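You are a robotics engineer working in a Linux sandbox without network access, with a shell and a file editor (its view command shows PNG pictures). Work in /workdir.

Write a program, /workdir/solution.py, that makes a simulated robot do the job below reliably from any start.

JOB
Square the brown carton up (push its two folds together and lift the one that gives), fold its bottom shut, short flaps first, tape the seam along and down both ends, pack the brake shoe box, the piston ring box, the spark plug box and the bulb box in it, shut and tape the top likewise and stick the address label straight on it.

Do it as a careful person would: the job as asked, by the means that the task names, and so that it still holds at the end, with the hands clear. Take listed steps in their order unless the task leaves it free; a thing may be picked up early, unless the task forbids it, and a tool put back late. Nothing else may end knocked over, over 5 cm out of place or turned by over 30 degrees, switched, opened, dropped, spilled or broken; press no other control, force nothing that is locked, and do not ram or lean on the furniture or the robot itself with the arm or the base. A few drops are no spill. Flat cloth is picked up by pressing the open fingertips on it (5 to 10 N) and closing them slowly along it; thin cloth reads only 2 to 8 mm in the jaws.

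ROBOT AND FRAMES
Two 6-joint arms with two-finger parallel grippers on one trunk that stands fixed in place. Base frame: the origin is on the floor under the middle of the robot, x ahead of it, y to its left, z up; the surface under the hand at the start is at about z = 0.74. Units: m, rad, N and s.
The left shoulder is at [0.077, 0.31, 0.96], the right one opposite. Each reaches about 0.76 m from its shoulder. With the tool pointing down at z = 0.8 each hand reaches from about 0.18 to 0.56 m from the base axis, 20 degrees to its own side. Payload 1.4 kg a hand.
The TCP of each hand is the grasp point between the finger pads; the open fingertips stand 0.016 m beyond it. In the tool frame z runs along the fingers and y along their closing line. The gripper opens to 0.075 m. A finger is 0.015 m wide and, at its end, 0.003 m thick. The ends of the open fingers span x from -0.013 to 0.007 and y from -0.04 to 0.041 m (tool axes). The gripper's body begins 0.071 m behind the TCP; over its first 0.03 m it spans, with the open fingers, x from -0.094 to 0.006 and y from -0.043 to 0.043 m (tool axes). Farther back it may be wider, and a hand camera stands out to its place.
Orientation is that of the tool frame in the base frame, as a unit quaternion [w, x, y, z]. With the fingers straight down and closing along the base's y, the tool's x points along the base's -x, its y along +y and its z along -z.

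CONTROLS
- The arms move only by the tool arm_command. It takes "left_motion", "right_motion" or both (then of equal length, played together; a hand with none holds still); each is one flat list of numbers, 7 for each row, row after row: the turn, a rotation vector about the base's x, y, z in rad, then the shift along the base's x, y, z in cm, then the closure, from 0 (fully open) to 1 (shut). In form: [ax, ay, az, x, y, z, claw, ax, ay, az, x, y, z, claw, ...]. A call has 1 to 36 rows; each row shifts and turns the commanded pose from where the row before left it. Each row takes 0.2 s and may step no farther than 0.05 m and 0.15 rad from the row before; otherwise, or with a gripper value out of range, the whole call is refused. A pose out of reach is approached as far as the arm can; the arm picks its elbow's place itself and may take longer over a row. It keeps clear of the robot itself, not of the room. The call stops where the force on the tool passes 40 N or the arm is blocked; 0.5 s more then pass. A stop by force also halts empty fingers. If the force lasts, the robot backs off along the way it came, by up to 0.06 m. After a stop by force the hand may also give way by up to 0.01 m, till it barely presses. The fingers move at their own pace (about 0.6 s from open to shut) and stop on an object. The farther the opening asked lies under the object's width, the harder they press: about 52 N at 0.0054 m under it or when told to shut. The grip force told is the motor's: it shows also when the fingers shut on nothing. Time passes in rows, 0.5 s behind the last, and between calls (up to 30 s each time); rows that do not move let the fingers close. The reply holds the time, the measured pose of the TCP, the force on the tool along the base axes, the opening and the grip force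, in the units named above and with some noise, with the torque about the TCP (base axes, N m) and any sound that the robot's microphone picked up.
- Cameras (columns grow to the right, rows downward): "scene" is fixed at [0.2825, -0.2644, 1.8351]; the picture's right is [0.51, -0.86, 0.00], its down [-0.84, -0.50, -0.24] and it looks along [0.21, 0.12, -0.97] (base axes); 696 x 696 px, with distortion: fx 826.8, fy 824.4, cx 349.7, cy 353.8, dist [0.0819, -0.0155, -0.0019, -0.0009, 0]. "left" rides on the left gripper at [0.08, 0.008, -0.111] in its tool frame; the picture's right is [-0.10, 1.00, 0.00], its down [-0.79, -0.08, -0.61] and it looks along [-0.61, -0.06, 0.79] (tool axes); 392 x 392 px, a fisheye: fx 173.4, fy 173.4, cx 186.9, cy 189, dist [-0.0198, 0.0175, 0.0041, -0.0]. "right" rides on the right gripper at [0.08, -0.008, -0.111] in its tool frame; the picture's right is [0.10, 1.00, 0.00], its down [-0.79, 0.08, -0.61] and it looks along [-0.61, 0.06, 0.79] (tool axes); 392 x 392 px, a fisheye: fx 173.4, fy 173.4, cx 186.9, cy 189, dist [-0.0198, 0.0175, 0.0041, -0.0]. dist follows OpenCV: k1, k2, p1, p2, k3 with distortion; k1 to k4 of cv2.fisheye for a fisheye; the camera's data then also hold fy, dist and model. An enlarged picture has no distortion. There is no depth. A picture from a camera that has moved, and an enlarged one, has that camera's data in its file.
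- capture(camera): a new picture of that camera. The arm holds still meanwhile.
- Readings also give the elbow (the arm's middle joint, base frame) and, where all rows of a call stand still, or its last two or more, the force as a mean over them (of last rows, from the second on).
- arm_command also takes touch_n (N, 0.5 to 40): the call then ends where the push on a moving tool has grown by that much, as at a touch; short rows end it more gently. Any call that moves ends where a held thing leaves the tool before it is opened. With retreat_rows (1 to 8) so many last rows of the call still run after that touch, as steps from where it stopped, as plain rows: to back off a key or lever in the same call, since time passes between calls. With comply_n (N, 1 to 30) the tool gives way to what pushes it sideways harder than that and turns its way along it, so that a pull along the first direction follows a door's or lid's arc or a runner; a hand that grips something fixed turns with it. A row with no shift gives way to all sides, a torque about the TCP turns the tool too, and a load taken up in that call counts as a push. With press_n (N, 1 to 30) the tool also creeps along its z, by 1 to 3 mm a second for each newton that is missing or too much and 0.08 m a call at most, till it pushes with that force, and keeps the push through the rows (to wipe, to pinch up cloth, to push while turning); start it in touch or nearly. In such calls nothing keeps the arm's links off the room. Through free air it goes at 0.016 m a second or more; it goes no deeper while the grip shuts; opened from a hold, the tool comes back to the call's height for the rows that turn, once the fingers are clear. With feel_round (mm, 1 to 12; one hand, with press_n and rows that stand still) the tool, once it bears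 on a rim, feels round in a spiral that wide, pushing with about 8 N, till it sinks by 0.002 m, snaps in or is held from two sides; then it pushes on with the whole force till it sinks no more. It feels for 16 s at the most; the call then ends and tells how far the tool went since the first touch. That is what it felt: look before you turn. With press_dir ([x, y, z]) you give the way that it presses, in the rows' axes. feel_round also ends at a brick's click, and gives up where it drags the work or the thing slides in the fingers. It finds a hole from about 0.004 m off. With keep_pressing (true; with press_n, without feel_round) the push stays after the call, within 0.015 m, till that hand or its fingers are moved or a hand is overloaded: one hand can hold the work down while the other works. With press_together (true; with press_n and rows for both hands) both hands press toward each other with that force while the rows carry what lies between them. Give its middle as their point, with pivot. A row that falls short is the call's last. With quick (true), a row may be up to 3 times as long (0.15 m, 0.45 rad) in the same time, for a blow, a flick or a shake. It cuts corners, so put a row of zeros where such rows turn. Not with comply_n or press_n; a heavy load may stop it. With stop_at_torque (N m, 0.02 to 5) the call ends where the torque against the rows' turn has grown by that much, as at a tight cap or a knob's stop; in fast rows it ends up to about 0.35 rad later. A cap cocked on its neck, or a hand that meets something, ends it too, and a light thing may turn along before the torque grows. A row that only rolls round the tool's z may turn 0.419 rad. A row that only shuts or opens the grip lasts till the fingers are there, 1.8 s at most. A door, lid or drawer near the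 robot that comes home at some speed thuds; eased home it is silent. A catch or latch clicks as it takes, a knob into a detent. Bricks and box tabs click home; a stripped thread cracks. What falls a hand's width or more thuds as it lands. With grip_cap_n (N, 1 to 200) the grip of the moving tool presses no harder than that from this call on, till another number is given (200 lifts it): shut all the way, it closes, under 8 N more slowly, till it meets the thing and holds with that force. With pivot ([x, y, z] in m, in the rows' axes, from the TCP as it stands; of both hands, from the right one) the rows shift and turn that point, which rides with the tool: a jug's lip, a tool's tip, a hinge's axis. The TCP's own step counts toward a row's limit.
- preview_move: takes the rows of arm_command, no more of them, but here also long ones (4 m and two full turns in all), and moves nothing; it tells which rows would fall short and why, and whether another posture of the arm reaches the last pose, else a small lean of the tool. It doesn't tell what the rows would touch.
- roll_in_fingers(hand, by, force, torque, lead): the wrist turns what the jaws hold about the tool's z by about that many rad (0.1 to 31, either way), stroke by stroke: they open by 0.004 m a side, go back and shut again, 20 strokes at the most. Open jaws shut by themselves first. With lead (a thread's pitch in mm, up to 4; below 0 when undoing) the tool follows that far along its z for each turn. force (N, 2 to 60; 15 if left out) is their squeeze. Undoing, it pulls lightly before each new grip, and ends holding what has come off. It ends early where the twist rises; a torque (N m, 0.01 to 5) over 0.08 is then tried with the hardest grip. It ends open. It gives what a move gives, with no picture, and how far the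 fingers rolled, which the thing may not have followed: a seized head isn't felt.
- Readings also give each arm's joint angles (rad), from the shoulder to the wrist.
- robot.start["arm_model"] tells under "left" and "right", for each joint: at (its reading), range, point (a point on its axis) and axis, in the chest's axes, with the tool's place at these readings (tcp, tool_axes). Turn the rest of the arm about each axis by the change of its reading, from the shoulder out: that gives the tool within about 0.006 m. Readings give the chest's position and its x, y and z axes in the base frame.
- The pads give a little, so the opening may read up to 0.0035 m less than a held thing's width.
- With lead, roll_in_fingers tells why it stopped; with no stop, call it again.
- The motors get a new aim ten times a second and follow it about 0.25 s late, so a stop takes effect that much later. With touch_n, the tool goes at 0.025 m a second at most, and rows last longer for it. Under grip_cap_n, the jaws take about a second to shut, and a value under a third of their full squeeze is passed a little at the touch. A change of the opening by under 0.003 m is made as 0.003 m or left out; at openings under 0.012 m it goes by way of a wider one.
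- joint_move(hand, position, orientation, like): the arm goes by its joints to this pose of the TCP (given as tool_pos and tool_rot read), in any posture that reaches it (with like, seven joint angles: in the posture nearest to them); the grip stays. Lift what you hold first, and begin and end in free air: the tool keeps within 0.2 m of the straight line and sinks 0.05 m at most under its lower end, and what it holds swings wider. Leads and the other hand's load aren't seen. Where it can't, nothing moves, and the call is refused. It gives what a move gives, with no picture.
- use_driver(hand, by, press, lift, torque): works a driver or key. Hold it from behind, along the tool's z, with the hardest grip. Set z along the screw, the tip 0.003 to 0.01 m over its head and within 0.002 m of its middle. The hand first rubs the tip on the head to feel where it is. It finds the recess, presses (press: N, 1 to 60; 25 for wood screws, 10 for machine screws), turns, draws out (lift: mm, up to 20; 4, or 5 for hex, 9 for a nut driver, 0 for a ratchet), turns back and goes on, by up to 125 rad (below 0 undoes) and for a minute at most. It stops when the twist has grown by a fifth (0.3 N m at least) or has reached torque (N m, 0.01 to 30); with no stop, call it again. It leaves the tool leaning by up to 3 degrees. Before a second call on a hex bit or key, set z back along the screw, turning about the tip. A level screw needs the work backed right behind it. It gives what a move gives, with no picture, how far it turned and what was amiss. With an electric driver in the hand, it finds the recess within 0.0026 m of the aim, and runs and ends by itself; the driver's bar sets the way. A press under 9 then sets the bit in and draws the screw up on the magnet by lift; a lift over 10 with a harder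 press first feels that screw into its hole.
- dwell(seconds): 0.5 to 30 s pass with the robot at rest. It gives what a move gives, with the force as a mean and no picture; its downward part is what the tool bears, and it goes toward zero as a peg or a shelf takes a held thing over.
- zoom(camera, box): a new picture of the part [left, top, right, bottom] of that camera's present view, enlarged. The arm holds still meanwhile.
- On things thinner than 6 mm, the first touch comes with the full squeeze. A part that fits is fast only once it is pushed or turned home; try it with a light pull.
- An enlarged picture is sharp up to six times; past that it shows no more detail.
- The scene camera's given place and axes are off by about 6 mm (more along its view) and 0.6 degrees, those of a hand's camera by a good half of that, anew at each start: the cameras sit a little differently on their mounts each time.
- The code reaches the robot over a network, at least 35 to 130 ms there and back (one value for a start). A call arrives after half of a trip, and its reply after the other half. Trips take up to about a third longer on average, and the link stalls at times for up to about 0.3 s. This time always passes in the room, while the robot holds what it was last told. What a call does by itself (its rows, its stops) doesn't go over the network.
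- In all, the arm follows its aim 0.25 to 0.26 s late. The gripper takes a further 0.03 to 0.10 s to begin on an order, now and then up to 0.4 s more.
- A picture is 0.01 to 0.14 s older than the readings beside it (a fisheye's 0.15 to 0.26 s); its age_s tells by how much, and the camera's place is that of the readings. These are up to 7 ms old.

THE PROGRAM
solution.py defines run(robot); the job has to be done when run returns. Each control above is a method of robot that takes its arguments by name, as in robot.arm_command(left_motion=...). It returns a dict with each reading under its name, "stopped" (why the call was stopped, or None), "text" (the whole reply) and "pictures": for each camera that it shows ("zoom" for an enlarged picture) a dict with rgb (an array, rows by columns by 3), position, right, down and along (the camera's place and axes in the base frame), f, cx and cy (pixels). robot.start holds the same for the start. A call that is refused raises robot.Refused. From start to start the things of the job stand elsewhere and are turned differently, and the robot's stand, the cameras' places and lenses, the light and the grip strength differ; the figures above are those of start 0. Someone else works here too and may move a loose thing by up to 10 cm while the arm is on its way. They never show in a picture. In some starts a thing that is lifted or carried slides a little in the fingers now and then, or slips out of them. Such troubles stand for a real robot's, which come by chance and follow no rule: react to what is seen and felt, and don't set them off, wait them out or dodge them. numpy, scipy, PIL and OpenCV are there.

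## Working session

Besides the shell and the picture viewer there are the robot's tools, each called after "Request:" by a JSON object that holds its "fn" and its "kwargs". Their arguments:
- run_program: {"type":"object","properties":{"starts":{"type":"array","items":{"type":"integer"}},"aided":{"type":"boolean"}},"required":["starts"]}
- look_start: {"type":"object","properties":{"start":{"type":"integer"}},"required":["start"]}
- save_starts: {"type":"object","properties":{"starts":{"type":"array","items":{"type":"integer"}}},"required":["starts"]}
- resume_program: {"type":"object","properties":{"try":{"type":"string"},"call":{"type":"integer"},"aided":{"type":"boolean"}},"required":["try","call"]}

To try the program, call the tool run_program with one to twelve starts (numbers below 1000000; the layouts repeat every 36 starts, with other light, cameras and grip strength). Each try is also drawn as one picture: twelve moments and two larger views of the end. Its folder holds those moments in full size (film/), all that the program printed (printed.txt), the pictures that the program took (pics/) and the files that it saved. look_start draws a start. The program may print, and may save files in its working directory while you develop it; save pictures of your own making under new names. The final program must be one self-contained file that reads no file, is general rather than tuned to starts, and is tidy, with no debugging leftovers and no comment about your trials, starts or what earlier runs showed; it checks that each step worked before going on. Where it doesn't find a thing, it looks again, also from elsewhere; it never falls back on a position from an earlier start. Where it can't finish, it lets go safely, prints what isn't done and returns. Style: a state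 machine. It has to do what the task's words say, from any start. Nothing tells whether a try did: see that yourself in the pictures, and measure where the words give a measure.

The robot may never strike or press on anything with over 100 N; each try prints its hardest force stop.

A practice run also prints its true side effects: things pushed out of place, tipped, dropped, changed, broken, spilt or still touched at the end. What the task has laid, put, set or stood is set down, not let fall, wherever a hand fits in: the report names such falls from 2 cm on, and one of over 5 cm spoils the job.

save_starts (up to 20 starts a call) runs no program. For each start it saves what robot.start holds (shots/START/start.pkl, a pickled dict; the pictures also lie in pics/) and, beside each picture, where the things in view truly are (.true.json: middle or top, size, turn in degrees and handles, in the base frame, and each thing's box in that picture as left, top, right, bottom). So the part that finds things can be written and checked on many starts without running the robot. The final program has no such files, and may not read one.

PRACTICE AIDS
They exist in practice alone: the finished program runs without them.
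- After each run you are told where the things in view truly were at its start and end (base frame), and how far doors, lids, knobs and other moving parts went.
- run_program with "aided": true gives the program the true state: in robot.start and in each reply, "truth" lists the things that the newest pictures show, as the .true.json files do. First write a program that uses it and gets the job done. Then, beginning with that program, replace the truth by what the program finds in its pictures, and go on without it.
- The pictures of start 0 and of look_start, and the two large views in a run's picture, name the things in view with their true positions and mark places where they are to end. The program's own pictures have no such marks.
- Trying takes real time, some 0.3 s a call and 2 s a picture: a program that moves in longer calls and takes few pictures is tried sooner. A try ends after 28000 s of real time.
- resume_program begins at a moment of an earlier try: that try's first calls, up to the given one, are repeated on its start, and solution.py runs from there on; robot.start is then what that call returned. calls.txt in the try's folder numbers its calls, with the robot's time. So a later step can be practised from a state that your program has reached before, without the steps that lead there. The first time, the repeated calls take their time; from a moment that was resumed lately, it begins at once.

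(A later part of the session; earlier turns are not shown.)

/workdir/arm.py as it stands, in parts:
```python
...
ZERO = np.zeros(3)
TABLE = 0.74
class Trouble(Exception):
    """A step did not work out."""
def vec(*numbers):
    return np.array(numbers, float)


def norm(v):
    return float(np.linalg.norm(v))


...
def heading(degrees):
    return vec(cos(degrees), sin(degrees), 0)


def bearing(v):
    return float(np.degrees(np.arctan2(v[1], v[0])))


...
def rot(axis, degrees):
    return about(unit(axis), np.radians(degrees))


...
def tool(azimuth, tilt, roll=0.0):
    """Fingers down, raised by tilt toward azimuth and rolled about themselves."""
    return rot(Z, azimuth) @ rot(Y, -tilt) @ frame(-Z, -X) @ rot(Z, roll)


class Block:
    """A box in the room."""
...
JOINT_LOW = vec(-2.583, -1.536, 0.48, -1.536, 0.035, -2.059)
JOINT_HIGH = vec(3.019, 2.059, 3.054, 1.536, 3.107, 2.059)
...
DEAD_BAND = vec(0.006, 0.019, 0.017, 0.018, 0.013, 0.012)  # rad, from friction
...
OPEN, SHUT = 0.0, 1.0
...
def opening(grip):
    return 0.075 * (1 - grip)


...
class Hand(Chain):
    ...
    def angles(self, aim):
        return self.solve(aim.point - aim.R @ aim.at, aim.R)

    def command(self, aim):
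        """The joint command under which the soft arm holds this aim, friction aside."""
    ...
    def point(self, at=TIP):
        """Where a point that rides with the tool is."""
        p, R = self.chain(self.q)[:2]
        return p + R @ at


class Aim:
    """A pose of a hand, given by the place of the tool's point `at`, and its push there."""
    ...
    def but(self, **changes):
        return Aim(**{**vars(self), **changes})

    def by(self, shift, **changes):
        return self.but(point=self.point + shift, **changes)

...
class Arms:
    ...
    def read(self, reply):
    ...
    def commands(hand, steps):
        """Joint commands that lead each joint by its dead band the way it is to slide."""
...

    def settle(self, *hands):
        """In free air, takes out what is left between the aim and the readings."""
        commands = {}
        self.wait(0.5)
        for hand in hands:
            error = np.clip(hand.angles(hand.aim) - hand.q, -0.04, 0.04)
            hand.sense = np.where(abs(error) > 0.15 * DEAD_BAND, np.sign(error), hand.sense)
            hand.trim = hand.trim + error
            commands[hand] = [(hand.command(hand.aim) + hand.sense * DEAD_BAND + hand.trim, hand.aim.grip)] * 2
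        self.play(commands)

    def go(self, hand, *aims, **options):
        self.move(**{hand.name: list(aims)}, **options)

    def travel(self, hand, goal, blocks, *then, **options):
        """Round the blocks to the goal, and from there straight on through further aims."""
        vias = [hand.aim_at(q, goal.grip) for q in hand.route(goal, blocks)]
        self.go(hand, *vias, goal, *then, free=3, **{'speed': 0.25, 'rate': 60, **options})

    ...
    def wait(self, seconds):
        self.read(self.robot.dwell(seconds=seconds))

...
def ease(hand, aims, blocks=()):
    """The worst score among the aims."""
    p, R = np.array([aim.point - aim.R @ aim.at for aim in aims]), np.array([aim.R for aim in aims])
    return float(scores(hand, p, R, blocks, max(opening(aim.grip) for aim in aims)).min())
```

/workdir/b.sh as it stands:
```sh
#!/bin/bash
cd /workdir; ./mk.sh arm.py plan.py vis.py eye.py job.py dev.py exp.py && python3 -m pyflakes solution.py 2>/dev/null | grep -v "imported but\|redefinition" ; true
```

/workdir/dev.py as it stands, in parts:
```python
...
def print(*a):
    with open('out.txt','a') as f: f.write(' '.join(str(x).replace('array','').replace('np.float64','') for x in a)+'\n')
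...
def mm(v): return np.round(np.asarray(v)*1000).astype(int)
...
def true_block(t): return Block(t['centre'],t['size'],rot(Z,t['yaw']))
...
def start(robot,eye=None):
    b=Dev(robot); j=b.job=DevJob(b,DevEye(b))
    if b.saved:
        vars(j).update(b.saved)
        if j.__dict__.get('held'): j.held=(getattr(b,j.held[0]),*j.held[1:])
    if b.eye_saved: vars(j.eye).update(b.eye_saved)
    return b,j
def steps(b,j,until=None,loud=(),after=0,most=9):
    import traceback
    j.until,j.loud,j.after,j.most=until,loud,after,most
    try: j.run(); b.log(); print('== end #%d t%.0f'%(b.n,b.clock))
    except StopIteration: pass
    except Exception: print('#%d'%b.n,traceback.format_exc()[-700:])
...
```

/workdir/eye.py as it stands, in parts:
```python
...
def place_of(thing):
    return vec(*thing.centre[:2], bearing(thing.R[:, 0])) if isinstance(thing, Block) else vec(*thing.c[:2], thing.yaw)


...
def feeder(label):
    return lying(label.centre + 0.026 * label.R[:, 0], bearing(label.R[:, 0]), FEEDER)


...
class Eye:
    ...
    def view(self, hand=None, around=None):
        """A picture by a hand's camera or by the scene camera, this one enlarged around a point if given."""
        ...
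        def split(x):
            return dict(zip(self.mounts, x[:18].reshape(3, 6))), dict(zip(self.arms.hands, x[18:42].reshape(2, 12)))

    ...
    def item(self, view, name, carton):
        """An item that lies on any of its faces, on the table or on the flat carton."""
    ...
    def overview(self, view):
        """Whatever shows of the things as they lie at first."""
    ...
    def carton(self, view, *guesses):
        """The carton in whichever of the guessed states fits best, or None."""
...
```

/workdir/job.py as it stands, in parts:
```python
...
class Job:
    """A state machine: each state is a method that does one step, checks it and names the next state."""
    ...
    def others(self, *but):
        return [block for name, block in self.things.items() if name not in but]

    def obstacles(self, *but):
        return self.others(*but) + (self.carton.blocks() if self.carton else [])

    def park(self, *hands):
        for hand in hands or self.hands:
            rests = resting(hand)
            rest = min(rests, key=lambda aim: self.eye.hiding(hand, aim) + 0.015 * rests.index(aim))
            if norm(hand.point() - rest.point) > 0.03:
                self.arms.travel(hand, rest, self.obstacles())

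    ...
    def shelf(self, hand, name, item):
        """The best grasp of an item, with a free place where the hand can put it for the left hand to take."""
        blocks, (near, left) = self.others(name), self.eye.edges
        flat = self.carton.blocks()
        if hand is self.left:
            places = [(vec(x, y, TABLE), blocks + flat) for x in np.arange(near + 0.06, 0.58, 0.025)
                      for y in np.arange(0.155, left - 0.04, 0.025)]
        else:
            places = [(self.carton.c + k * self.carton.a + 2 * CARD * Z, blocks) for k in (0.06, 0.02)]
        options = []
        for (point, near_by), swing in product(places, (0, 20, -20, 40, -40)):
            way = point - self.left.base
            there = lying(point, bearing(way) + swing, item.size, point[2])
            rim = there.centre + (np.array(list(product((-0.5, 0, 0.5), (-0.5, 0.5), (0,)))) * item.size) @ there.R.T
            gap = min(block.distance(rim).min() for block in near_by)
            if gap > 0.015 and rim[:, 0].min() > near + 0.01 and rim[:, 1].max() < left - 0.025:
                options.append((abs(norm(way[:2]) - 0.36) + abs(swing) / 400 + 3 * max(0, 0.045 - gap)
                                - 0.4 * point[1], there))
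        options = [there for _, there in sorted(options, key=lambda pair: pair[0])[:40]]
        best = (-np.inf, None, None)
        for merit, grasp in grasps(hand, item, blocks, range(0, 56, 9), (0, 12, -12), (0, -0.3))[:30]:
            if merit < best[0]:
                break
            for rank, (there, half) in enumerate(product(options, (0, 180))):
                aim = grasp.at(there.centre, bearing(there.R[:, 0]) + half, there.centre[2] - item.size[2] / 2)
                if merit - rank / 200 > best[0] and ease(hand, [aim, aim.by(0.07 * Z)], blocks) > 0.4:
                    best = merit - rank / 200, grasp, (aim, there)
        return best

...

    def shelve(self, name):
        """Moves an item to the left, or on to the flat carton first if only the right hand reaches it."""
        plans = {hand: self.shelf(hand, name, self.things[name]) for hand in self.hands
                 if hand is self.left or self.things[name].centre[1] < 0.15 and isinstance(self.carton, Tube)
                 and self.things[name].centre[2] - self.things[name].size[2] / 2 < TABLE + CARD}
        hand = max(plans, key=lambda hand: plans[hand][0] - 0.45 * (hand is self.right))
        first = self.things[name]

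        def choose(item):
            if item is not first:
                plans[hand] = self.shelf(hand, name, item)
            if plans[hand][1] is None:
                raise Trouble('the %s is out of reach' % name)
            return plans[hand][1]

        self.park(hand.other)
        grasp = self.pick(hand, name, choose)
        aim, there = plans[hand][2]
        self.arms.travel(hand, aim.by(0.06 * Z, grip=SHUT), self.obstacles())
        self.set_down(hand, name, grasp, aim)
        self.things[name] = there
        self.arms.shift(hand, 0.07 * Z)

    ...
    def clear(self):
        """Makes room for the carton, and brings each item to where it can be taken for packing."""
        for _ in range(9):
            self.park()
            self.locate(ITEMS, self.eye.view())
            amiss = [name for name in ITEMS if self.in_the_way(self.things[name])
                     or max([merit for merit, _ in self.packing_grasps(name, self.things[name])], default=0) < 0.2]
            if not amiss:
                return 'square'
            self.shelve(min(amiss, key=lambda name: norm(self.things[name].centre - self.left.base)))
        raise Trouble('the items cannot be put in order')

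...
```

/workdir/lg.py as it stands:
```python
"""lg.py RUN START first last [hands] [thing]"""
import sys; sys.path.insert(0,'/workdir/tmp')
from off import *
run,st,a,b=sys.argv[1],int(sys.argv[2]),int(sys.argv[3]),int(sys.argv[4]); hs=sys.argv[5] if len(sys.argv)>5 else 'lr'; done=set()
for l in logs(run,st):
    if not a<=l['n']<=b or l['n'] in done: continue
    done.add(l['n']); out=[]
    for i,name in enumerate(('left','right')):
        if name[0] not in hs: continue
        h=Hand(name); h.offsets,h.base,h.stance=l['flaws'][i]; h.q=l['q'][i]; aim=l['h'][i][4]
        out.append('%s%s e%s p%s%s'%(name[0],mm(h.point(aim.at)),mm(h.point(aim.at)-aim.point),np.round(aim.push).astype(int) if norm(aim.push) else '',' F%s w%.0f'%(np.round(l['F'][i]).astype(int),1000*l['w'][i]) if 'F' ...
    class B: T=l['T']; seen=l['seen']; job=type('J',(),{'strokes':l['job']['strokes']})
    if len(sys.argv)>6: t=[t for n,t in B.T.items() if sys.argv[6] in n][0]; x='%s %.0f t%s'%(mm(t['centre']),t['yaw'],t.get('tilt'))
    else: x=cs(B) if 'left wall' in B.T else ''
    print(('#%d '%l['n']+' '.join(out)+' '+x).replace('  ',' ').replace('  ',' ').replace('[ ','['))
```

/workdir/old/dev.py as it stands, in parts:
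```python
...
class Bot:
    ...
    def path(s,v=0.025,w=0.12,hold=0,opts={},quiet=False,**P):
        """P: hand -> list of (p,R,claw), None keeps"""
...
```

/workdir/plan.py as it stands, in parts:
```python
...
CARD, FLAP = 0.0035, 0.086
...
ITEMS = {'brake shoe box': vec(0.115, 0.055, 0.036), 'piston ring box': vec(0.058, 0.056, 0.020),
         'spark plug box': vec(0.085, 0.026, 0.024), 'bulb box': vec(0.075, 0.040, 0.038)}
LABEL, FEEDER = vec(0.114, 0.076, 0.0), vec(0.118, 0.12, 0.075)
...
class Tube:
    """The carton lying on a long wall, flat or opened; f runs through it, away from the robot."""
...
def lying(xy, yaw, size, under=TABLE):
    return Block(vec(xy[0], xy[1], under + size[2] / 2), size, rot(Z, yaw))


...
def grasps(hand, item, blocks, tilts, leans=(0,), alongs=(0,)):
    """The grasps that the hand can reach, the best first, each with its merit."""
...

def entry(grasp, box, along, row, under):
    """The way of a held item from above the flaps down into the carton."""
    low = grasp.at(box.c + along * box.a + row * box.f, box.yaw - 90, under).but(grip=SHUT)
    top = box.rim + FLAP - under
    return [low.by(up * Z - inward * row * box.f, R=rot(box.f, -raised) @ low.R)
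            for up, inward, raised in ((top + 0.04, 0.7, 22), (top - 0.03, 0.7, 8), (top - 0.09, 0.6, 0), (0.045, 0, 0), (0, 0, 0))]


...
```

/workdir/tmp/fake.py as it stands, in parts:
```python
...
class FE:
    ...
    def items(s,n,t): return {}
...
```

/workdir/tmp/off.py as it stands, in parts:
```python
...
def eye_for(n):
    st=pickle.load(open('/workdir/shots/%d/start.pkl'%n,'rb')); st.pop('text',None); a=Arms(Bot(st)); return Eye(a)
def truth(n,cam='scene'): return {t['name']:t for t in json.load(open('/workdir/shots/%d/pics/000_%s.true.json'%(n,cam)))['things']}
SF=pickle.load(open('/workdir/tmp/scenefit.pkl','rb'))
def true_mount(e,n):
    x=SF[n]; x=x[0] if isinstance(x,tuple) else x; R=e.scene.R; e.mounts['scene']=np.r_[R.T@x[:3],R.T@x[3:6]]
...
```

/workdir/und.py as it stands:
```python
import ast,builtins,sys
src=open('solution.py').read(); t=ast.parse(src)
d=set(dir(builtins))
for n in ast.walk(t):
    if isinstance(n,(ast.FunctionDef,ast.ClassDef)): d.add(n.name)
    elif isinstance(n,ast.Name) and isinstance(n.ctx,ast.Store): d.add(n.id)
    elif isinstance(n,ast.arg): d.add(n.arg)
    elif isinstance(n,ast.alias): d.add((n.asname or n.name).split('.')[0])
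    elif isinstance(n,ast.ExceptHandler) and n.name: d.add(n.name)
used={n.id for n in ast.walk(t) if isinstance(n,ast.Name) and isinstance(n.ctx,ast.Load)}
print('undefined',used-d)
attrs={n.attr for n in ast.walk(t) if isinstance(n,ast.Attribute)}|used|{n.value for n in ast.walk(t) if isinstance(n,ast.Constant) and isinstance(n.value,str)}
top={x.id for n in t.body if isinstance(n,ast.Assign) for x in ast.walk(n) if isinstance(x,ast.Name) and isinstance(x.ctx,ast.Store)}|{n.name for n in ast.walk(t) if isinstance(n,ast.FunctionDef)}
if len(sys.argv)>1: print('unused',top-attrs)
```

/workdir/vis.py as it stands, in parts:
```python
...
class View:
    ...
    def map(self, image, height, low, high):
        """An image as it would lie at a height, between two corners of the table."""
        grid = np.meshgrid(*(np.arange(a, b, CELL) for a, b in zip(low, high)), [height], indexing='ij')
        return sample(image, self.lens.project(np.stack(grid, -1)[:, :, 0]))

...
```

```bash
cd /workdir && cat tmp/fake.py; nproc
```

```text
import sys; sys.path.insert(0,'/workdir')
from job import *
import pickle,time,traceback,copy
LAY=pickle.load(open('/workdir/tmp/lay.pkl','rb'))
class Rb:
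    def __init__(s,i): s.start=pickle.load(open('/workdir/shots/%d/start.pkl'%i,'rb'))
class FA(Arms):
    def play(s,commands,**o):
        s.n+=1
        for h,c in commands.items():
            q=np.array([x[0] for x in c]); ov=np.maximum(JOINT_LOW-q,q-JOINT_HIGH).max(0); s.rows+=len(c)/len(commands)
            if ov.max()>0.03: s.notes.append('%s:%s lim%s'%(s.job.state,h.name[0],[(k+1,int(np.degrees(v))) for k,v in enumerate(ov) if v>0.03]))
            h.q=h.angles(h.aim); h.width=max(opening(h.aim.grip),0.003)
class FE:
    def __init__(s,T): s.T=T
    def survey(s):
        T=s.T; ne,le,_=T['edge']; ne=max(ne,0.2); t=T['address label']; l=Block(t['centre'],LABEL,rot(Z,t['yaw']+90)); k=T['brown carton']
        things={n:Block(T[n]['centre'],T[n]['size'],rot(Z,T[n]['yaw'])) for n in ITEMS}
        things.update(label=l,feeder=lying(l.centre+0.026*l.R[:,0],bearing(l.R[:,0]),FEEDER),leaflet=Block((ne+0.55,l.centre[1]-0.33,0.87),(0.2,0.42,0.27)))
        s.g=lying((ne+0.22,k['centre'][1]-0.44),12,GUN)
        return (ne,le),things,Tube(k['centre'],k['yaw']+90,2)
    def items(s,n,t): return {}
    def item_below(s,h,n,i): return i
    def gun(s,g): return g or s.g
    def carton(s,g): return g
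    def moved(s,g): return False
    def taped(s,b): return True
Job.check_held=lambda *a:None
old=Job.shelve
def sh(s,n): s.arms.notes.append('mv '+n[:5]); old(s,n)
Job.shelve=sh
for i in map(int,sys.argv[1:]):
    T=LAY[i]
    if 'brown carton' not in T or any(n not in T for n in ITEMS) or i==21: print(i,'skip'); continue
    A=FA(Rb(i)); A.n=0; A.rows=0; A.notes=[]; j=A.job=Job(A,FE(T)); t=time.time()
    try:
        while j.state: j.state=getattr(j,j.state)()
    except Trouble as e: A.notes.append('TROUBLE %s %s %s'%(j.state,e,[f.lineno for f in traceback.extract_tb(e.__traceback__) if 'job' in f.filename]))
    print(i,'calls',A.n,'t%.0f'%(A.rows*0.2+A.n*0.6),'cpu%.0f'%(time.time()-t),*dict.fromkeys(A.notes) if 0 else A.notes,sep=' | ',flush=True)
2
```

```bash
cd /workdir && python3 - <<'E'
j=open('job.py').read()
old=j[j.index("        if hand is self.left:\n            places"):j.index("        options = []\n        for (point, near_by)")]
new='''        rows = np.arange(0.155, left - 0.04, 0.025) if hand is self.left else np.arange(-0.15, 0.1, 0.025)
        places = [(vec(x, y, TABLE), blocks + flat) for x in np.arange(near + 0.06, 0.58, 0.025) for y in rows]
        if hand is self.right:
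            places += [(self.carton.c + k * self.carton.a + 2 * CARD * Z, blocks) for k in (0.07, 0.02)]
'''
j=j.replace(old,new)
j=j.replace("""        options = [there for _, there in sorted(options, key=lambda pair: pair[0])[:40]]
""","""        options = [there for _, there in sorted(options, key=lambda pair: pair[0])]
        if hand is self.right:
            options = [there for there in options if norm(there.centre - hand.base) < 0.55][:60]
            options = [there for there in options if grasps(self.left, there, blocks + flat, (10, 25))]
        options = options[:40]
""")
j=j.replace("Moves an item to the left, or on to the flat carton first if only the right hand reaches it.","Moves an item to the left, or to between the hands first if only the right hand reaches it.")
j=j.replace("""                 if hand is self.left or self.things[name].centre[1] < 0.15 and isinstance(self.carton, Tube)
                 and self.things[name].centre[2] - self.things[name].size[2] / 2 < TABLE + CARD}
        hand = max(plans, key=lambda hand: plans[hand][0] - 0.45 * (hand is self.right))
""","""                 if hand is self.left or self.things[name].centre[1] < 0.15 and isinstance(self.carton, Tube)}
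        hand = max(plans, key=lambda hand: plans[hand][0] - 0.6 * (hand is self.right))
""")
open('job.py','w').write(j)
E
cat > tmp/dry.py <<'E'
"""dry run of clear on start pictures"""
import sys; sys.path.insert(0,'/workdir/tmp')
from off import *
import traceback
for n in map(int,sys.argv[1:]):
    e=eye_for(n); A=e.arms; T=truth(n); notes=[]; t0=time.time()
    if n in SF: true_mount(e,n)
    def play(commands,**o):
        for h,c in commands.items(): h.q=h.angles(h.aim); h.width=opening(h.aim.grip)
    A.play=play; A.wait=lambda t:None
    j=Job(A,e); view=e.view(); f=e.overview(view); k=T.get('brown carton'); j.carton=f.pop('carton',None) or k and Tube(k['centre'],k['yaw']+90,2)
    for name in ITEMS:
        if name in T: f[name]=true_block(T[name])
    if 'address label' in T: t=T['address label']; f['label']=Block(t['centre'],LABEL,rot(Z,t['yaw']+90))
    miss=[x for x in [*ITEMS,'label'] if x not in f]
    if miss or not j.carton: print(n,'missing',miss); 
    if 'label' not in f or not j.carton: continue
    j.things={**f,'feeder':feeder(f['label'])}
    for m in miss: j.things[m]=lying((0.1,0.7),0,ITEMS[m])
    j.locate=lambda *a:None; e.view=lambda *a,**k:None; e.item_again=lambda v,name,item:item; j.check_held=lambda *a:None
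    old=j.pick; pg=j.packing_grasps
    j.packing_grasps=lambda name,item: [(1,None)] if name in miss else pg(name,item)
    def pick(hand,name,choose):
        at=j.things[name].centre; g=old(hand,name,choose); q=hand.angles(g.pick)
        notes.append('%s %s%s m%.0f'%(hand.name[0],name.split()[0],mm(at[:2])//10,np.degrees(np.minimum(q-JOINT_LOW,JOINT_HIGH-q).min()))); return g
    j.pick=pick
    try: j.clear()
    except Trouble as x: notes.append('TROUBLE %s %s'%(x,[mm(j.things[k].centre[:2]) for k in ITEMS if k in str(x)]))
    print(n,mm(e.edges)//10,'%.0fs'%(time.time()-t0),'; '.join(notes).replace('[ ','[').replace('  ',' '),flush=True)
E
export OMP_NUM_THREADS=1 OPENBLAS_NUM_THREADS=1; python3 tmp/dry.py $(seq 0 17) > tmp/d1.txt 2>&1 & OMP_NUM_THREADS=1 OPENBLAS_NUM_THREADS=1 python3 tmp/dry.py $(seq 18 35) > tmp/d2.txt 2>&1; wait; cat tmp/d1.txt tmp/d2.txt | cut -c1-190
```

```text
0 [31 39] 8s l spark[46 5] m42; l bulb[62 0] m17
1 [26 35] 11s l brake[38 4] m41; l piston[53 2] m29; TROUBLE the spark plug box is out of reach [array([728, -3])]
2 [31 45] 9s l bulb[49 11] m28; l piston[65 12] m21; l spark[62 4] m35
3 [20 30] 11s l bulb[26 5] m54; l spark[35 4] m43; l brake[47 16] m33; r piston[60 -17] m29; l piston[31 5] m49
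4 [25 30] 8s l brake[37 7] m43; l spark[33 -5] m36; r bulb[64 -13] m20; l bulb[34 7] m55
5 [20 40] 9s l brake[34 9] m51; l spark[44 5] m46; l bulb[55 1] m22
6 [25 30] 16s l spark[43 9] m37; l brake[35 -10] m31; l piston[50 -2] m35; r bulb[59 -4] m23; l bulb[31 5] m47
7 [36 45] 6s l spark[56 12] m29; l piston[65 10] m22
8 [20 45] 8s l brake[28 14] m50; l bulb[41 6] m18; l spark[58 1] m31
9 [20 42] 8s l piston[45 11] m32; l spark[60 7] m40
10 [20 35] 11s l brake[27 11] m51; l bulb[38 -4] m27; r spark[55 -5] m37; l spark[31 5] m62
11 [25 40] 9s l brake[46 7] m28; l bulb[62 3] m22
12 [30 45] 7s l brake[38 7] m44; l bulb[52 8] m39; l spark[65 7] m21
13 [20 40] 13s l brake[27 4] m52; l spark[39 -1] m21; l piston[50 10] m16; r bulb[61 -2] m31; l bulb[31 5] m62
14 [31 50] 6s l brake[43 14] m41; l piston[56 11] m25
15 [20 35] 11s l bulb[28 3] m49; l brake[46 -4] m31; TROUBLE the spark plug box is out of reach [array([625, -27])]
16 [20 45] 9s l brake[29 7] m54; l bulb[41 3] m38; l spark[52 2] m23
17 [20 40] 5s l brake[30 6] m61; l spark[57 8] m29
18 [31 35] 7s l spark[46 5] m27; l bulb[67 -1] m17
19 [30 40] 7s l brake[39 4] m40; l spark[51 6] m26; l bulb[63 1] m20
20 [25 40] 7s l brake[31 6] m51; l bulb[63 -5] m16
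21 [20 40] 9s l spark[37 2] m41; l piston[44 10] m35; l bulb[56 0] m36
22 [25 30] 12s l spark[29 -5] m41; l piston[42 6] m38; l brake[40 -7] m27; r bulb[65 -7] m31; l bulb[31 5] m48
23 [20 30] 14s l bulb[28 11] m55; l brake[23 -8] m49; l piston[40 3] m39; l spark[54 -9] m20
24 [30 40] 7s l spark[48 -2] m30; l bulb[57 5] m25
25 [20 40] 8s l brake[36 4] m42; l spark[46 4] m30
26 [20 30] 11s l spark[35 13] m53; l piston[33 -3] m38; l bulb[44 6] m34; l brake[47 -8] m33
27 [30 40] 12s l brake[41 10] m18; l bulb[52 1] m19; r spark[63 -4] m23; l spark[36 5] m43
28 [20 35] 7s l brake[31 11] m54; l bulb[31 -1] m44; l spark[43 5] m30
29 [31 30] 14s l brake[38 5] m38; l bulb[54 12] m33; l spark[47 -10] m31; r piston[66 -7] m25; l piston[37 5] m57
30 [20 40] 8s l brake[34 11] m51; l spark[39 0] m34; l bulb[50 2] m27
31 [20 45] 7s l brake[26 7] m57; l spark[38 6] m44
32 [20 35] 8s l brake[29 10] m56; l spark[34 -6] m23; l bulb[45 -1] m26
33 [20 30] 13s l brake[28 3] m24; l piston[42 7] m64; l spark[35 -9] m31; r bulb[56 -8] m32; l bulb[28 2] m62
34 [20 45] 8s l bulb[40 9] m42; l piston[55 3] m25
35 [20 30] 15s l brake[33 9] m53; l piston[45 5] m16; l spark[53 -7] m33; r bulb[62 -8] m21; l bulb[29 2] m61
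```

```bash
cd /workdir && cat > tmp/t26.py <<'E'
import sys; sys.path.insert(0,'/workdir/tmp')
from off import *
for n in (1,15):
    e=eye_for(n); T=truth(n); true_mount(e,n); f=e.overview(e.view())
    print(n,{k[:6]:(mm(t['centre'][:2]).tolist(),t['yaw']) for k,t in T.items() if k in ITEMS or k in('address label','brown carton')}, 'leaflet' in f and (mm(f['leaflet'].centre),mm(f['leaflet'].size),place_of(f['leaflet'])[2]))
    it=true_block(T['spark plug box']); t=T['address label']; lab=Block(t['centre'],LABEL,rot(Z,t['yaw']+90)); blocks=[lab,feeder(lab)]+[f['leaflet']]*('leaflet' in f)
    for h in e.arms.hands:
        for bl in (blocks,[]):
            for tl,le,al in ((range(0,56,9),(0,12,-12),(0,-0.3)),(range(0,64,7),(0,12,-12,24,-24,34,-34),(0,-0.3,-0.42,0.3))):
                g=grasps(h,it,bl,tl,le,al); print('  ',h.name,len(bl),len(g),g and ('%.2f'%g[0][0],np.round(h.angles(g[0][1].pick),2),'cost%.2f'%g[0][1].cost))
E
python3 tmp/t26.py; python3 - <<'E'
import cv2,numpy as np
cv2.imwrite('/workdir/tmp/a.png',np.hstack([cv2.imread('/workdir/shots/%d/pics/000_scene.png'%n)[100:600,50:650] for n in (1,15)]))
E
```

```text
1 {'brown ': ([428, -247], -89.0), 'brake ': ([381, 48], -178.0), 'piston': ([532, 24], 16.0), 'spark ': ([728, -3], -147.0), 'bulb b': ([392, 213], 53.0), 'addres': ([634, 163], -70.0)} (array([ 849, -314,  870]), array([200, 422, 270]), np.float64(-1.9091415405273438))
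   left 3 0 []
   left 3 0 []
   left 0 0 []
   left 0 0 []
   right 3 0 []
   right 3 3 ('-0.71', array([ 0.38,  1.42,  0.67,  0.08,  1.41, -0.11]), 'cost1.06')
   right 0 0 []
   right 0 3 ('-0.71', array([ 0.38,  1.42,  0.67,  0.08,  1.41, -0.11]), 'cost1.06')
15 {'brown ': ([285, -199], -72.0), 'brake ': ([463, -38], -20.0), 'piston': ([329, 172], -23.0), 'spark ': ([625, -27], 113.0), 'bulb b': ([280, 30], 119.0), 'addres': ([522, 143], -66.0)} (array([ 676, -433,  870]), array([200, 264, 270]), np.float64(15.208038330078125))
   left 3 0 []
   left 3 4 ('-0.64', array([ 0.53,  1.36,  0.71,  0.22,  1.45, -0.1 ]), 'cost1.14')
   left 0 15 ('0.10', array([ 0.41,  1.34,  0.78,  0.24,  0.98, -0.51]), 'cost0.60')
   left 0 36 ('0.05', array([ 0.44,  1.33,  0.76,  0.29,  1.14, -0.41]), 'cost0.59')
   right 3 0 []
   right 3 0 []
   right 0 0 []
   right 0 0 []
```

View /workdir/tmp/a.png

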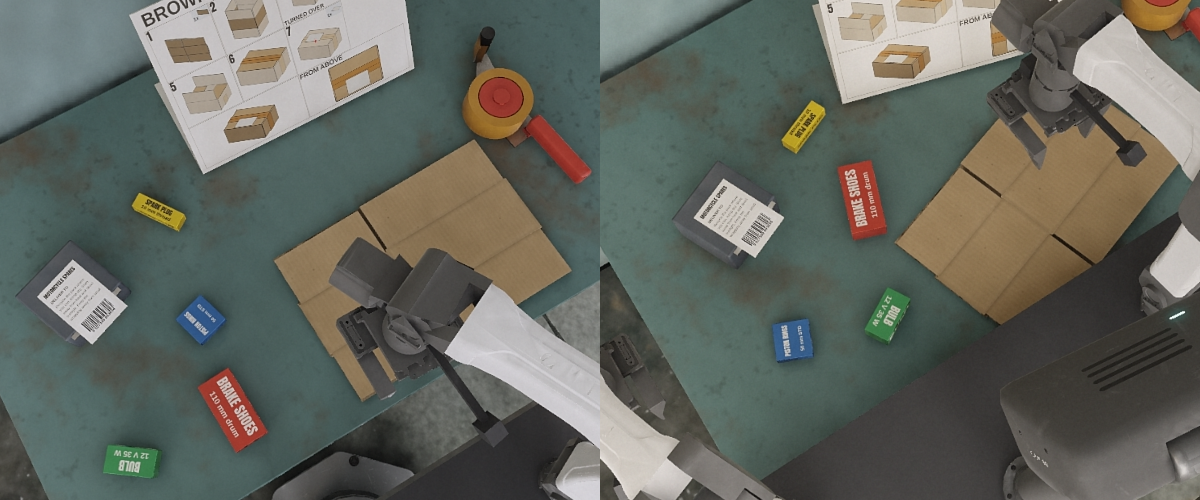

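```bash
cd /workdir && python3 - <<'E'
p=open('plan.py').read()
p=p.replace('''def entry(grasp''','''def drawing(hand, item, blocks):
    """The best way to draw an item nearer with the fingertips on one of its ends: its merit and its aims."""
    ways = []
    for end, tilt, swing, roll in product((0.33, -0.33), (35, 45, 55, 62), (0, 20, -20), (0, 60, -60)):
        top = item.centre + item.R @ (item.size * (end, 0, 0.5))
        azimuth = bearing(top - hand.base)
        press = Aim(top + 0.004 * Z, tool(azimuth + swing, tilt, roll), SHUT, push=-4 * Z)
        drawn = press.by(-0.08 * heading(azimuth))
        aims = [press.by(0.035 * Z, push=ZERO), press, drawn.but(push=press.push - 2 * heading(azimuth)), drawn.by(0.04 * Z, push=ZERO)]
        ways.append((min(ease(hand, aims, blocks), 0.6) - norm(top - hand.base) - (tilt + abs(swing) + abs(roll)) / 500, aims))
    return max(ways, key=lambda way: way[0])


def entry(grasp''')
open('plan.py','w').write(p)
j=open('job.py').read()
j=j.replace("""        first = self.things[name]

        def choose(item):
            if item is not first:""","""        first = self.things[name]
        if plans[hand][0] < -0.15 and norm(first.centre - self.left.base) > 0.55:
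            return self.draw_in(name)

        def choose(item):
            if item is not first:""")
j=j.replace('''    def shelve(self, name):''','''    def draw_in(self, name):
        ways = {hand: drawing(hand, self.things[name], self.others(name)) for hand in self.hands}
        hand = max(ways, key=lambda hand: ways[hand][0])
        merit, (above, *aims) = ways[hand]
        if merit < -0.95:
            raise Trouble('the %s is out of reach' % name)
        self.arms.travel(hand, above, self.obstacles())
        self.arms.settle(hand)
        self.arms.go(hand, *aims, speed=0.05)

    def shelve(self, name):''')
j=j.replace("        for _ in range(9):\n            self.park()","        for _ in range(12):\n            self.park()")
open('job.py','w').write(j)
t=open('tmp/t26.py').read()
t=t[:t.index("    for h in e.arms.hands:")]+"""    for h in e.arms.hands:
        m,a=drawing(h,it,blocks); print(h.name,m,mm(a[1].point),np.round(h.angles(a[0]),2),ease(h,a,blocks))
"""
open('tmp/t26.py','w').write(t)
E
python3 tmp/t26.py | cut -c1-150
```

```text
1 {'brown ': ([428, -247], -89.0), 'brake ': ([381, 48], -178.0), 'piston': ([532, 24], 16.0), 'spark ': ([728, -3], -147.0), 'bulb b': ([392, 213], 5
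left -0.2690266628847956 [704 -18 768] [ 0.46  1.27  0.85 -0.06  1.57 -0.  ] 1.0511763807217689
right -0.2401590090457345 [704 -18 768] [0.41 1.26 0.77 0.15 1.57 0.  ] 0.8785350059999236
15 {'brown ': ([285, -199], -72.0), 'brake ': ([463, -38], -20.0), 'piston': ([329, 172], -23.0), 'spark ': ([625, -27], 113.0), 'bulb b': ([280, 30],
left -0.1903677823006743 [614  -1 768] [0.56 1.04 1.08 0.28 1.86 0.3 ] 0.7935181527760778
right -0.12669155905347224 [636 -53 768] [ 0.41  1.17  0.74  0.62  1.57 -0.  ] 0.786092245835589
```

```bash
cd /workdir && python3 - <<'E'
j=open('job.py').read()
j=j.replace("""        merit, (above, *aims) = ways[hand]
        if merit < -0.95:
""","""        above, *aims = ways[hand][1]
        if ease(hand, ways[hand][1], self.others(name)) < 0.1:
""")
open('job.py','w').write(j)
E
sed -n '/^== label/,$p' runs/103_start33/out.txt | cut -c1-140 | head -24;  python3 lg.py 103 33 694 706 l label | cut -c1-130; python3 lg.py 103 33 714 724 l label | cut -c1-130
```

```text
== label #689 t1475 r40
 #690 B[ 361 -104] y23 90/90/90/90 q0.8 1.0 e[-10  -6] -0 C [370 -97 792] y23 p180 bt=90 ft=90? lt=90? rt=90
 #695 label [537  71 815] e[-9 -7  0] -0
 #705 B[ 360 -103] y23 90/90/90/90 q0.7 1.0 e[-10  -5] -0 C [370 -97 792] y23 p180 bt=90 ft=90 lt=90 rt=90
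 #705 label None None
  hanging None None
 #706 label [537  71 815] e[-9 -7  0] -0
label: the label is still on its feeder
 #713 B[ 361 -104] y23 90/90/90/90 q0.8 1.0 e[-10  -6] -0 C [370 -97 792] y23 p180 bt=90 ft=90? lt=90? rt=90
== label #713 t1515 r41
 #714 B[ 361 -104] y23 90/90/90/90 q0.8 1.0 e[-10  -6] -0 C [370 -97 792] y23 p180 bt=90 ft=90? lt=90? rt=90
 #719 label [537  71 815] e[-9 -7  0] -0
 #729 B[ 360 -103] y23 90/90/90/90 q0.8 0.9 e[-10  -6] -0 C [370 -97 792] y23 p180 bt=90 ft=90 lt=90 rt=90
 #729 label [ 325 -120  909] e[-8 -5 -2] 1
  hanging [0 5 0] 1
== smooth #736 t1560 r43
 #750 B[ 359 -103] y22 90/90/90/90 q0.7 0.8 e[-10  -6] 0 C [369 -97 792] y22 p180 bt=90 ft=90? lt=89? rt=89
 #750 label [ 324 -125  848] e[-9 -7  3] 0
== end #750 t1611
#694 l[468 80 825] e[5 -1 6] p F[-2 1 3] w24 [546 78 815] -98 t0
#695 l[468 80 825] e[5 -1 6] p F[-2 1 3] w24 [546 78 815] -98 t0
#696 l[502 75 824] e[5 -2 9] p F[-5 0 3] w24 [546 78 815] -98 t0
#697 l[502 74 824] e[5 -2 9] p F[-4 1 3] w24 [546 78 815] -98 t0
#698 l[501 72 823] e[3 -5 8] p F[1 -1 5] w23 [546 78 815] -98 t0
#699 l[494 74 813] e[-3 -2 -2] p F[0 0 0] w0 [546 78 815] -98 t0
#700 l[516 70 927] e[-1 -4 2] p F[-1 -1 -3] w0 [546 78 815] -98 t0
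#701 l[311 -91 963] e[0 1 -1] p F[4 -3 -2] w0 [546 78 815] -98 t0
#702 l[310 -92 928] e[-1 1 0] p F[1 0 3] w0 [546 78 815] -98 t0
#703 l[310 -92 930] e[-1 0 2] p F[1 0 2] w0 [546 78 815] -98 t0
#704 l[312 -92 928] e[1 1 0] p F[1 0 3] w0 [546 78 815] -98 t0
#705 l[312 -92 928] e[1 1 0] p F[1 0 3] w0 [546 78 815] -98 t0
#706 l[312 -92 928] e[1 1 0] p F[1 0 3] w0 [546 78 815] -98 t0
#714 l[219 498 1001] e[-1 -2 1] p F[1 -1 -3] w12 [546 78 815] -98 t0
#715 l[219 498 1001] e[-1 -2 1] p F[1 -1 -3] w12 [546 78 815] -98 t0
#716 l[462 79 820] e[0 -2 1] p F[-3 3 2] w24 [546 78 815] -98 t0
#717 l[464 79 822] e[2 -3 3] p F[-2 2 2] w24 [546 78 815] -98 t0
#718 l[459 82 818] e[-3 0 -1] p F[0 0 3] w24 [546 78 815] -98 t0
#719 l[459 82 818] e[-3 0 -1] p F[0 0 3] w24 [546 78 815] -98 t0
#720 l[496 77 816] e[-1 0 1] p F[-3 0 2] w24 [546 78 815] -98 t0
#721 l[496 77 816] e[-1 0 1] p F[-4 0 3] w24 [546 78 815] -98 t0
#722 l[498 77 814] e[0 1 -1] p F[-4 2 2] w24 [546 78 815] -98 t0
#723 l[502 75 823] e[5 -1 8] p F[-5 1 3] w0 [550 77 824] -98 t0
#724 l[518 70 927] e[1 -3 2] p F[0 0 -3] w0 [555 74 900] -98 t41
```

```bash
cd /workdir && python3 - <<'E'
a=open('arm.py').read()
old=a[a.index("    def settle(self, *hands):"):a.index("    def go(self, hand")]
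new='''    def settle(self, *hands):
        """In free air, takes out what is left between the aim and the readings."""
        for _ in range(3):
            self.wait(0.5)
            commands = {}
            for hand in hands:
                if norm(hand.point(hand.aim.at) - hand.aim.point) > 0.0025:
                    error = np.clip(hand.angles(hand.aim) - hand.q, -0.04, 0.04)
                    hand.sense = np.where(abs(error) > 0.15 * DEAD_BAND, np.sign(error), hand.sense)
                    hand.trim = hand.trim + error
                    commands[hand] = [(hand.command(hand.aim) + hand.sense * DEAD_BAND + hand.trim, hand.aim.grip)] * 2
            if not commands:
                return
            self.play(commands)

'''
a=a.replace(old,new); open('arm.py','w').write(a)
E
cat > exp.py <<'E'
def run(robot):
    b,j=start(robot); steps(b,j,until='tape',after=1,most=3,loud=())
E
./b.sh; python3 und.py
```

```text
undefined set()
```

Request:
{"fn": "run_program", "kwargs": {"starts": [1,2,6,9,11,14,15,17,18,21,23,0], "aided": true}}

```text
start 1: the program ran to its end; ended at 1384 s after 511 calls; force stops 0; side effects: none; picture: runs/106_start1/film.png
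truly, at the start (base frame, m): brown carton middle [0.428, -0.247, 0.742], turned -89.0 degrees; brake shoe box middle [0.381, 0.048, 0.758], turned -178.0 degrees; brown carton inside top [0.384, -0.248, 0.828], turned -89.0 degrees; piston ring box middle [0.532, 0.024, 0.75], turned 16.0 degrees; spark plug box middle [0.728, -0.003, 0.752], turned -147.0 degrees; bulb box middle [0.392, 0.213, 0.759], turned 53.0 degrees; address label middle [0.634, 0.163, 0.815], turned -70.0 degrees; brown carton left bottom flap middle [0.338, -0.213, 0.749], turned to 0.0 degrees (shut 90.0, open 0.0); brown carton front bottom flap middle [0.334, -0.249, 0.742], turned to 0.0 degrees (shut 90.0, open 0.0); brown carton left wall middle [0.428, -0.212, 0.749], turned to 2.0 degrees (shut 90.0, open 0.0); brown carton left top flap middle [0.517, -0.21, 0.749], turned to 0.0 degrees (shut 90.0, open 0.0); brown carton back bottom flap middle [0.337, -0.419, 0.752], turned to 0.0 degrees (shut 90.0, open 0.0); brown carton front top flap middle [0.522, -0.245, 0.742], turned to 0.0 degrees (shut 90.0, open 0.0); brown carton back wall middle [0.431, -0.417, 0.752], turned to 178.0 degrees (shut 90.0, open 0.0); brown carton back top flap middle [0.525, -0.415, 0.752], turned to 0.0 degrees (shut 90.0, open 0.0)
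truly, at the end (base frame, m): brown carton middle [0.415, -0.266, 0.742], turned -85.0 degrees; brake shoe box middle [0.517, 0.286, 0.758], turned 178.0 degrees; brown carton inside top [0.37, -0.27, 0.828], turned -85.0 degrees; piston ring box middle [0.316, 0.284, 0.75], turned -3.0 degrees; spark plug box middle [0.747, 0.007, 0.752], turned -147.0 degrees; bulb box middle [0.392, 0.213, 0.759], turned 53.0 degrees; address label middle [0.634, 0.163, 0.815], turned -70.0 degrees; brown carton back bottom flap middle [0.336, -0.443, 0.752], turned to 0.0 degrees (shut 90.0, open 0.0); brown carton back wall middle [0.43, -0.435, 0.752], turned to 178.0 degrees (shut 90.0, open 0.0); brown carton front bottom flap middle [0.321, -0.274, 0.742], turned to 0.0 degrees (shut 90.0, open 0.0); brown carton left bottom flap middle [0.322, -0.239, 0.749], turned to 0.0 degrees (shut 90.0, open 0.0); brown carton back top flap middle [0.523, -0.427, 0.752], turned to 0.0 degrees (shut 90.0, open 0.0); brown carton left wall middle [0.412, -0.231, 0.749], turned to 2.0 degrees (shut 90.0, open 0.0)
truly, parts that move: brown carton left bottom flap turns from 90 (shut) to 0 (open) degrees: 0 at the start, 0 to 0 on the way, 0 at the end; brown carton front bottom flap turns from 90 (shut) to 0 (open) degrees: 0 at the start, 0 to 0 on the way, 0 at the end; brown carton left wall turns from 90 (shut) to 0 (open) degrees: 2 at the start, 2 to 2 on the way, 2 at the end; brown carton left top flap turns from 90 (shut) to 0 (open) degrees: 0 at the start, 0 to 0 on the way, 0 at the end; brown carton back bottom flap turns from 90 (shut) to 0 (open) degrees: 0 at the start, 0 to 0 on the way, 0 at the end; brown carton front top flap turns from 90 (shut) to 0 (open) degrees: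 0 at the start, 0 to 0 on the way, 0 at the end; brown carton back wall turns from 90 (shut) to 0 (open) degrees: 178 at the start, 178 to 178 on the way, 178 at the end; brown carton back top flap turns from 90 (shut) to 0 (open) degrees: 0 at the start, 0 to 0 on the way, 0 at the end

start 2: the program ran to its end; ended at 622 s after 294 calls; force stops 0; side effects: none; picture: runs/106_start2/film.png
truly, at the start (base frame, m): brown carton middle [0.513, -0.162, 0.742], turned -115.0 degrees; brake shoe box middle [0.436, 0.23, 0.758], turned -3.0 degrees; brown carton inside top [0.473, -0.143, 0.828], turned -115.0 degrees; piston ring box middle [0.657, 0.128, 0.75], turned 112.0 degrees; spark plug box middle [0.628, 0.046, 0.752], turned -7.0 degrees; bulb box middle [0.495, 0.115, 0.759], turned 103.0 degrees; address label middle [0.571, 0.319, 0.815], turned -55.0 degrees; brown carton front bottom flap middle [0.429, -0.122, 0.742], turned to 0.0 degrees (shut 90.0, open 0.0); brown carton left bottom flap middle [0.447, -0.092, 0.749], turned to 0.0 degrees (shut 90.0, open 0.0); brown carton back bottom flap middle [0.356, -0.275, 0.752], turned to 0.0 degrees (shut 90.0, open 0.0); brown carton right bottom flap middle [0.344, -0.308, 0.745], turned to -0.0 degrees (shut 90.0, open 0.0); brown carton left wall middle [0.528, -0.13, 0.749], turned to 2.0 degrees (shut 90.0, open 0.0); brown carton back wall middle [0.44, -0.315, 0.752], turned to 178.0 degrees (shut 90.0, open 0.0); brown carton front top flap middle [0.598, -0.202, 0.742], turned to 0.0 degrees (shut 90.0, open 0.0); brown carton left top flap middle [0.61, -0.169, 0.749], turned to 0.0 degrees (shut 90.0, open 0.0); brown carton back top flap middle [0.525,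 -0.356, 0.752], turned to 0.0 degrees (shut 90.0, open 0.0)
truly, at the end (base frame, m): brown carton middle [0.5, -0.091, 0.876], turned 98.0 degrees; brake shoe box middle [0.436, 0.23, 0.758], turned -3.0 degrees; brown carton inside top [0.415, -0.103, 0.921], turned 98.0 degrees; piston ring box middle [0.572, 0.164, 0.75], turned 97.0 degrees; spark plug box middle [0.407, 0.311, 0.752], turned 2.0 degrees; bulb box middle [0.396, 0.388, 0.759], turned -165.0 degrees; address label middle [0.571, 0.319, 0.815], turned -55.0 degrees; red tape gun middle [0.405, -0.473, 0.769], turned 42.0 degrees; brown carton left wall middle [0.431, -0.221, 0.876], turned to 88.5 degrees (shut 90.0, open 0.0); brown carton left bottom flap middle [0.426, -0.179, 0.923], turned to 89.9 degrees (shut 90.0, open 0.0); brown carton left top flap middle [0.431, -0.221, 0.787], turned to -0.0 degrees (shut 90.0, open 0.0); brown carton back wall middle [0.328, -0.111, 0.876], turned to 91.5 degrees (shut 90.0, open 0.0); brown carton back bottom flap middle [0.371, -0.105, 0.927], turned to 90.1 degrees (shut 90.0, open 0.0); brown carton back top flap middle [0.327, -0.111, 0.783], turned to -0.6 degrees (shut 90.0, open 0.0)
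truly, parts that move: brown carton front bottom flap turns from 90 (shut) to 0 (open) degrees: 0 at the start, -3.1 to 90.3 on the way, 90.2 at the end; brown carton left bottom flap turns from 90 (shut) to 0 (open) degrees: 0 at the start, -0.5 to 129.5 on the way, 89.9 at the end; brown carton back bottom flap turns from 90 (shut) to 0 (open) degrees: 0 at the start, -6.6 to 90.3 on the way, 90.1 at the end; brown carton right bottom flap turns from 90 (shut) to 0 (open) degrees: -0 at the start, -0 to 123 on the way, 89.9 at the end; brown carton left wall turns from 90 (shut) to 0 (open) degrees: 2 at the start, 2 to 135 on the way, 88.5 at the end; brown carton back wall turns from 90 (shut) to 0 (open) degrees: 178 at the start, 45 to 178 on the way, 91.5 at the end; brown carton front top flap turns from 90 (shut) to 0 (open) degrees: 0 at the start, -3.8 to 6.6 on the way, 1.9 at the end; brown carton left top flap turns from 90 (shut) to 0 (open) degrees: 0 at the start, 0 to 0 on the way, -0 at the end

start 6: the program ran to its end; ended at 1918 s after 1100 calls; force stops 0; side effects: none; picture: runs/106_start6/film.png
truly, at the start (base frame, m): brown carton middle [0.384, -0.311, 0.742], turned -72.0 degrees; brake shoe box middle [0.353, -0.092, 0.758], turned -44.0 degrees; brown carton inside top [0.341, -0.324, 0.828], turned -72.0 degrees; piston ring box middle [0.501, -0.019, 0.75], turned 92.0 degrees; spark plug box middle [0.431, 0.093, 0.752], turned 150.0 degrees; bulb box middle [0.594, -0.031, 0.759], turned 157.0 degrees; address label middle [0.574, 0.128, 0.815], turned -75.0 degrees; brown carton left bottom flap middle [0.287, -0.305, 0.749], turned to 0.0 degrees (shut 90.0, open 0.0); brown carton left wall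 middle [0.373, -0.277, 0.749], turned to 2.0 degrees (shut 90.0, open 0.0); brown carton front bottom flap middle [0.295, -0.34, 0.742], turned to 0.0 degrees (shut 90.0, open 0.0); brown carton left top flap middle [0.458, -0.249, 0.749], turned to 0.0 degrees (shut 90.0, open 0.0); brown carton front top flap middle [0.473, -0.281, 0.742], turned to 0.0 degrees (shut 90.0, open 0.0); brown carton back bottom flap middle [0.347, -0.501, 0.752], turned to 0.0 degrees (shut 90.0, open 0.0); brown carton back wall middle [0.437, -0.472, 0.752], turned to 178.0 degrees (shut 90.0, open 0.0); brown carton back top flap middle [0.526, -0.443, 0.752], turned to 0.0 degrees (shut 90.0, open 0.0); label feeder middle [0.599, 0.135, 0.777], turned -75.0 degrees
truly, at the end (base frame, m): brown carton middle [0.384, -0.311, 0.742], turned -72.0 degrees; brake shoe box middle [0.365, 0.152, 0.758], turned -25.0 degrees; brown carton inside top [0.341, -0.324, 0.828], turned -72.0 degrees; piston ring box middle [0.488, 0.224, 0.75], turned 81.0 degrees; spark plug box middle [0.387, 0.25, 0.752], turned 172.0 degrees; bulb box middle [0.316, 0.045, 0.759], turned 137.0 degrees; address label middle [0.574, 0.128, 0.815], turned -75.0 degrees; brown carton back bottom flap middle [0.347, -0.501, 0.752], turned to 0.0 degrees (shut 90.0, open 0.0); brown carton front bottom flap middle [0.295, -0.34, 0.742], turned to 0.0 degrees (shut 90.0, open 0.0); brown carton left bottom flap middle [0.287, -0.305, 0.749], turned to 0.0 degrees (shut 90.0, open 0.0); brown carton back wall middle [0.437, -0.472, 0.752], turned to 178.0 degrees (shut 90.0, open 0.0); brown carton left wall middle [0.373, -0.277, 0.749], turned to 2.0 degrees (shut 90.0, open 0.0); brown carton back top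 flap middle [0.526, -0.443, 0.752], turned to 0.0 degrees (shut 90.0, open 0.0); brown carton front top flap middle [0.473, -0.281, 0.742], turned to 0.0 degrees (shut 90.0, open 0.0); red tape gun middle [0.486, -0.71, 0.769], turned 5.0 degrees; brown carton left top flap middle [0.458, -0.249, 0.749], turned to 0.0 degrees (shut 90.0, open 0.0)
truly, parts that move: brown carton left bottom flap turns from 90 (shut) to 0 (open) degrees: 0 at the start, 0 to 0 on the way, 0 at the end; brown carton left wall turns from 90 (shut) to 0 (open) degrees: 2 at the start, 2 to 2 on the way, 2 at the end; brown carton front bottom flap turns from 90 (shut) to 0 (open) degrees: 0 at the start, 0 to 0 on the way, 0 at the end; brown carton left top flap turns from 90 (shut) to 0 (open) degrees: 0 at the start, 0 to 0 on the way, 0 at the end; brown carton front top flap turns from 90 (shut) to 0 (open) degrees: 0 at the start, 0 to 0 on the way, 0 at the end; brown carton back bottom flap turns from 90 (shut) to 0 (open) degrees: 0 at the start, 0 to 0 on the way, 0 at the end; brown carton back wall turns from 90 (shut) to 0 (open) degrees: 178 at the start, 178 to 178 on the way, 178 at the end; brown carton back top flap turns from 90 (shut) to 0 (open) degrees: 0 at the start, 0 to 0 on the way, 0 at the end

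start 9: the program ran to its end; ended at 729 s after 319 calls; force stops 0; side effects: none; picture: runs/106_start9/film.png
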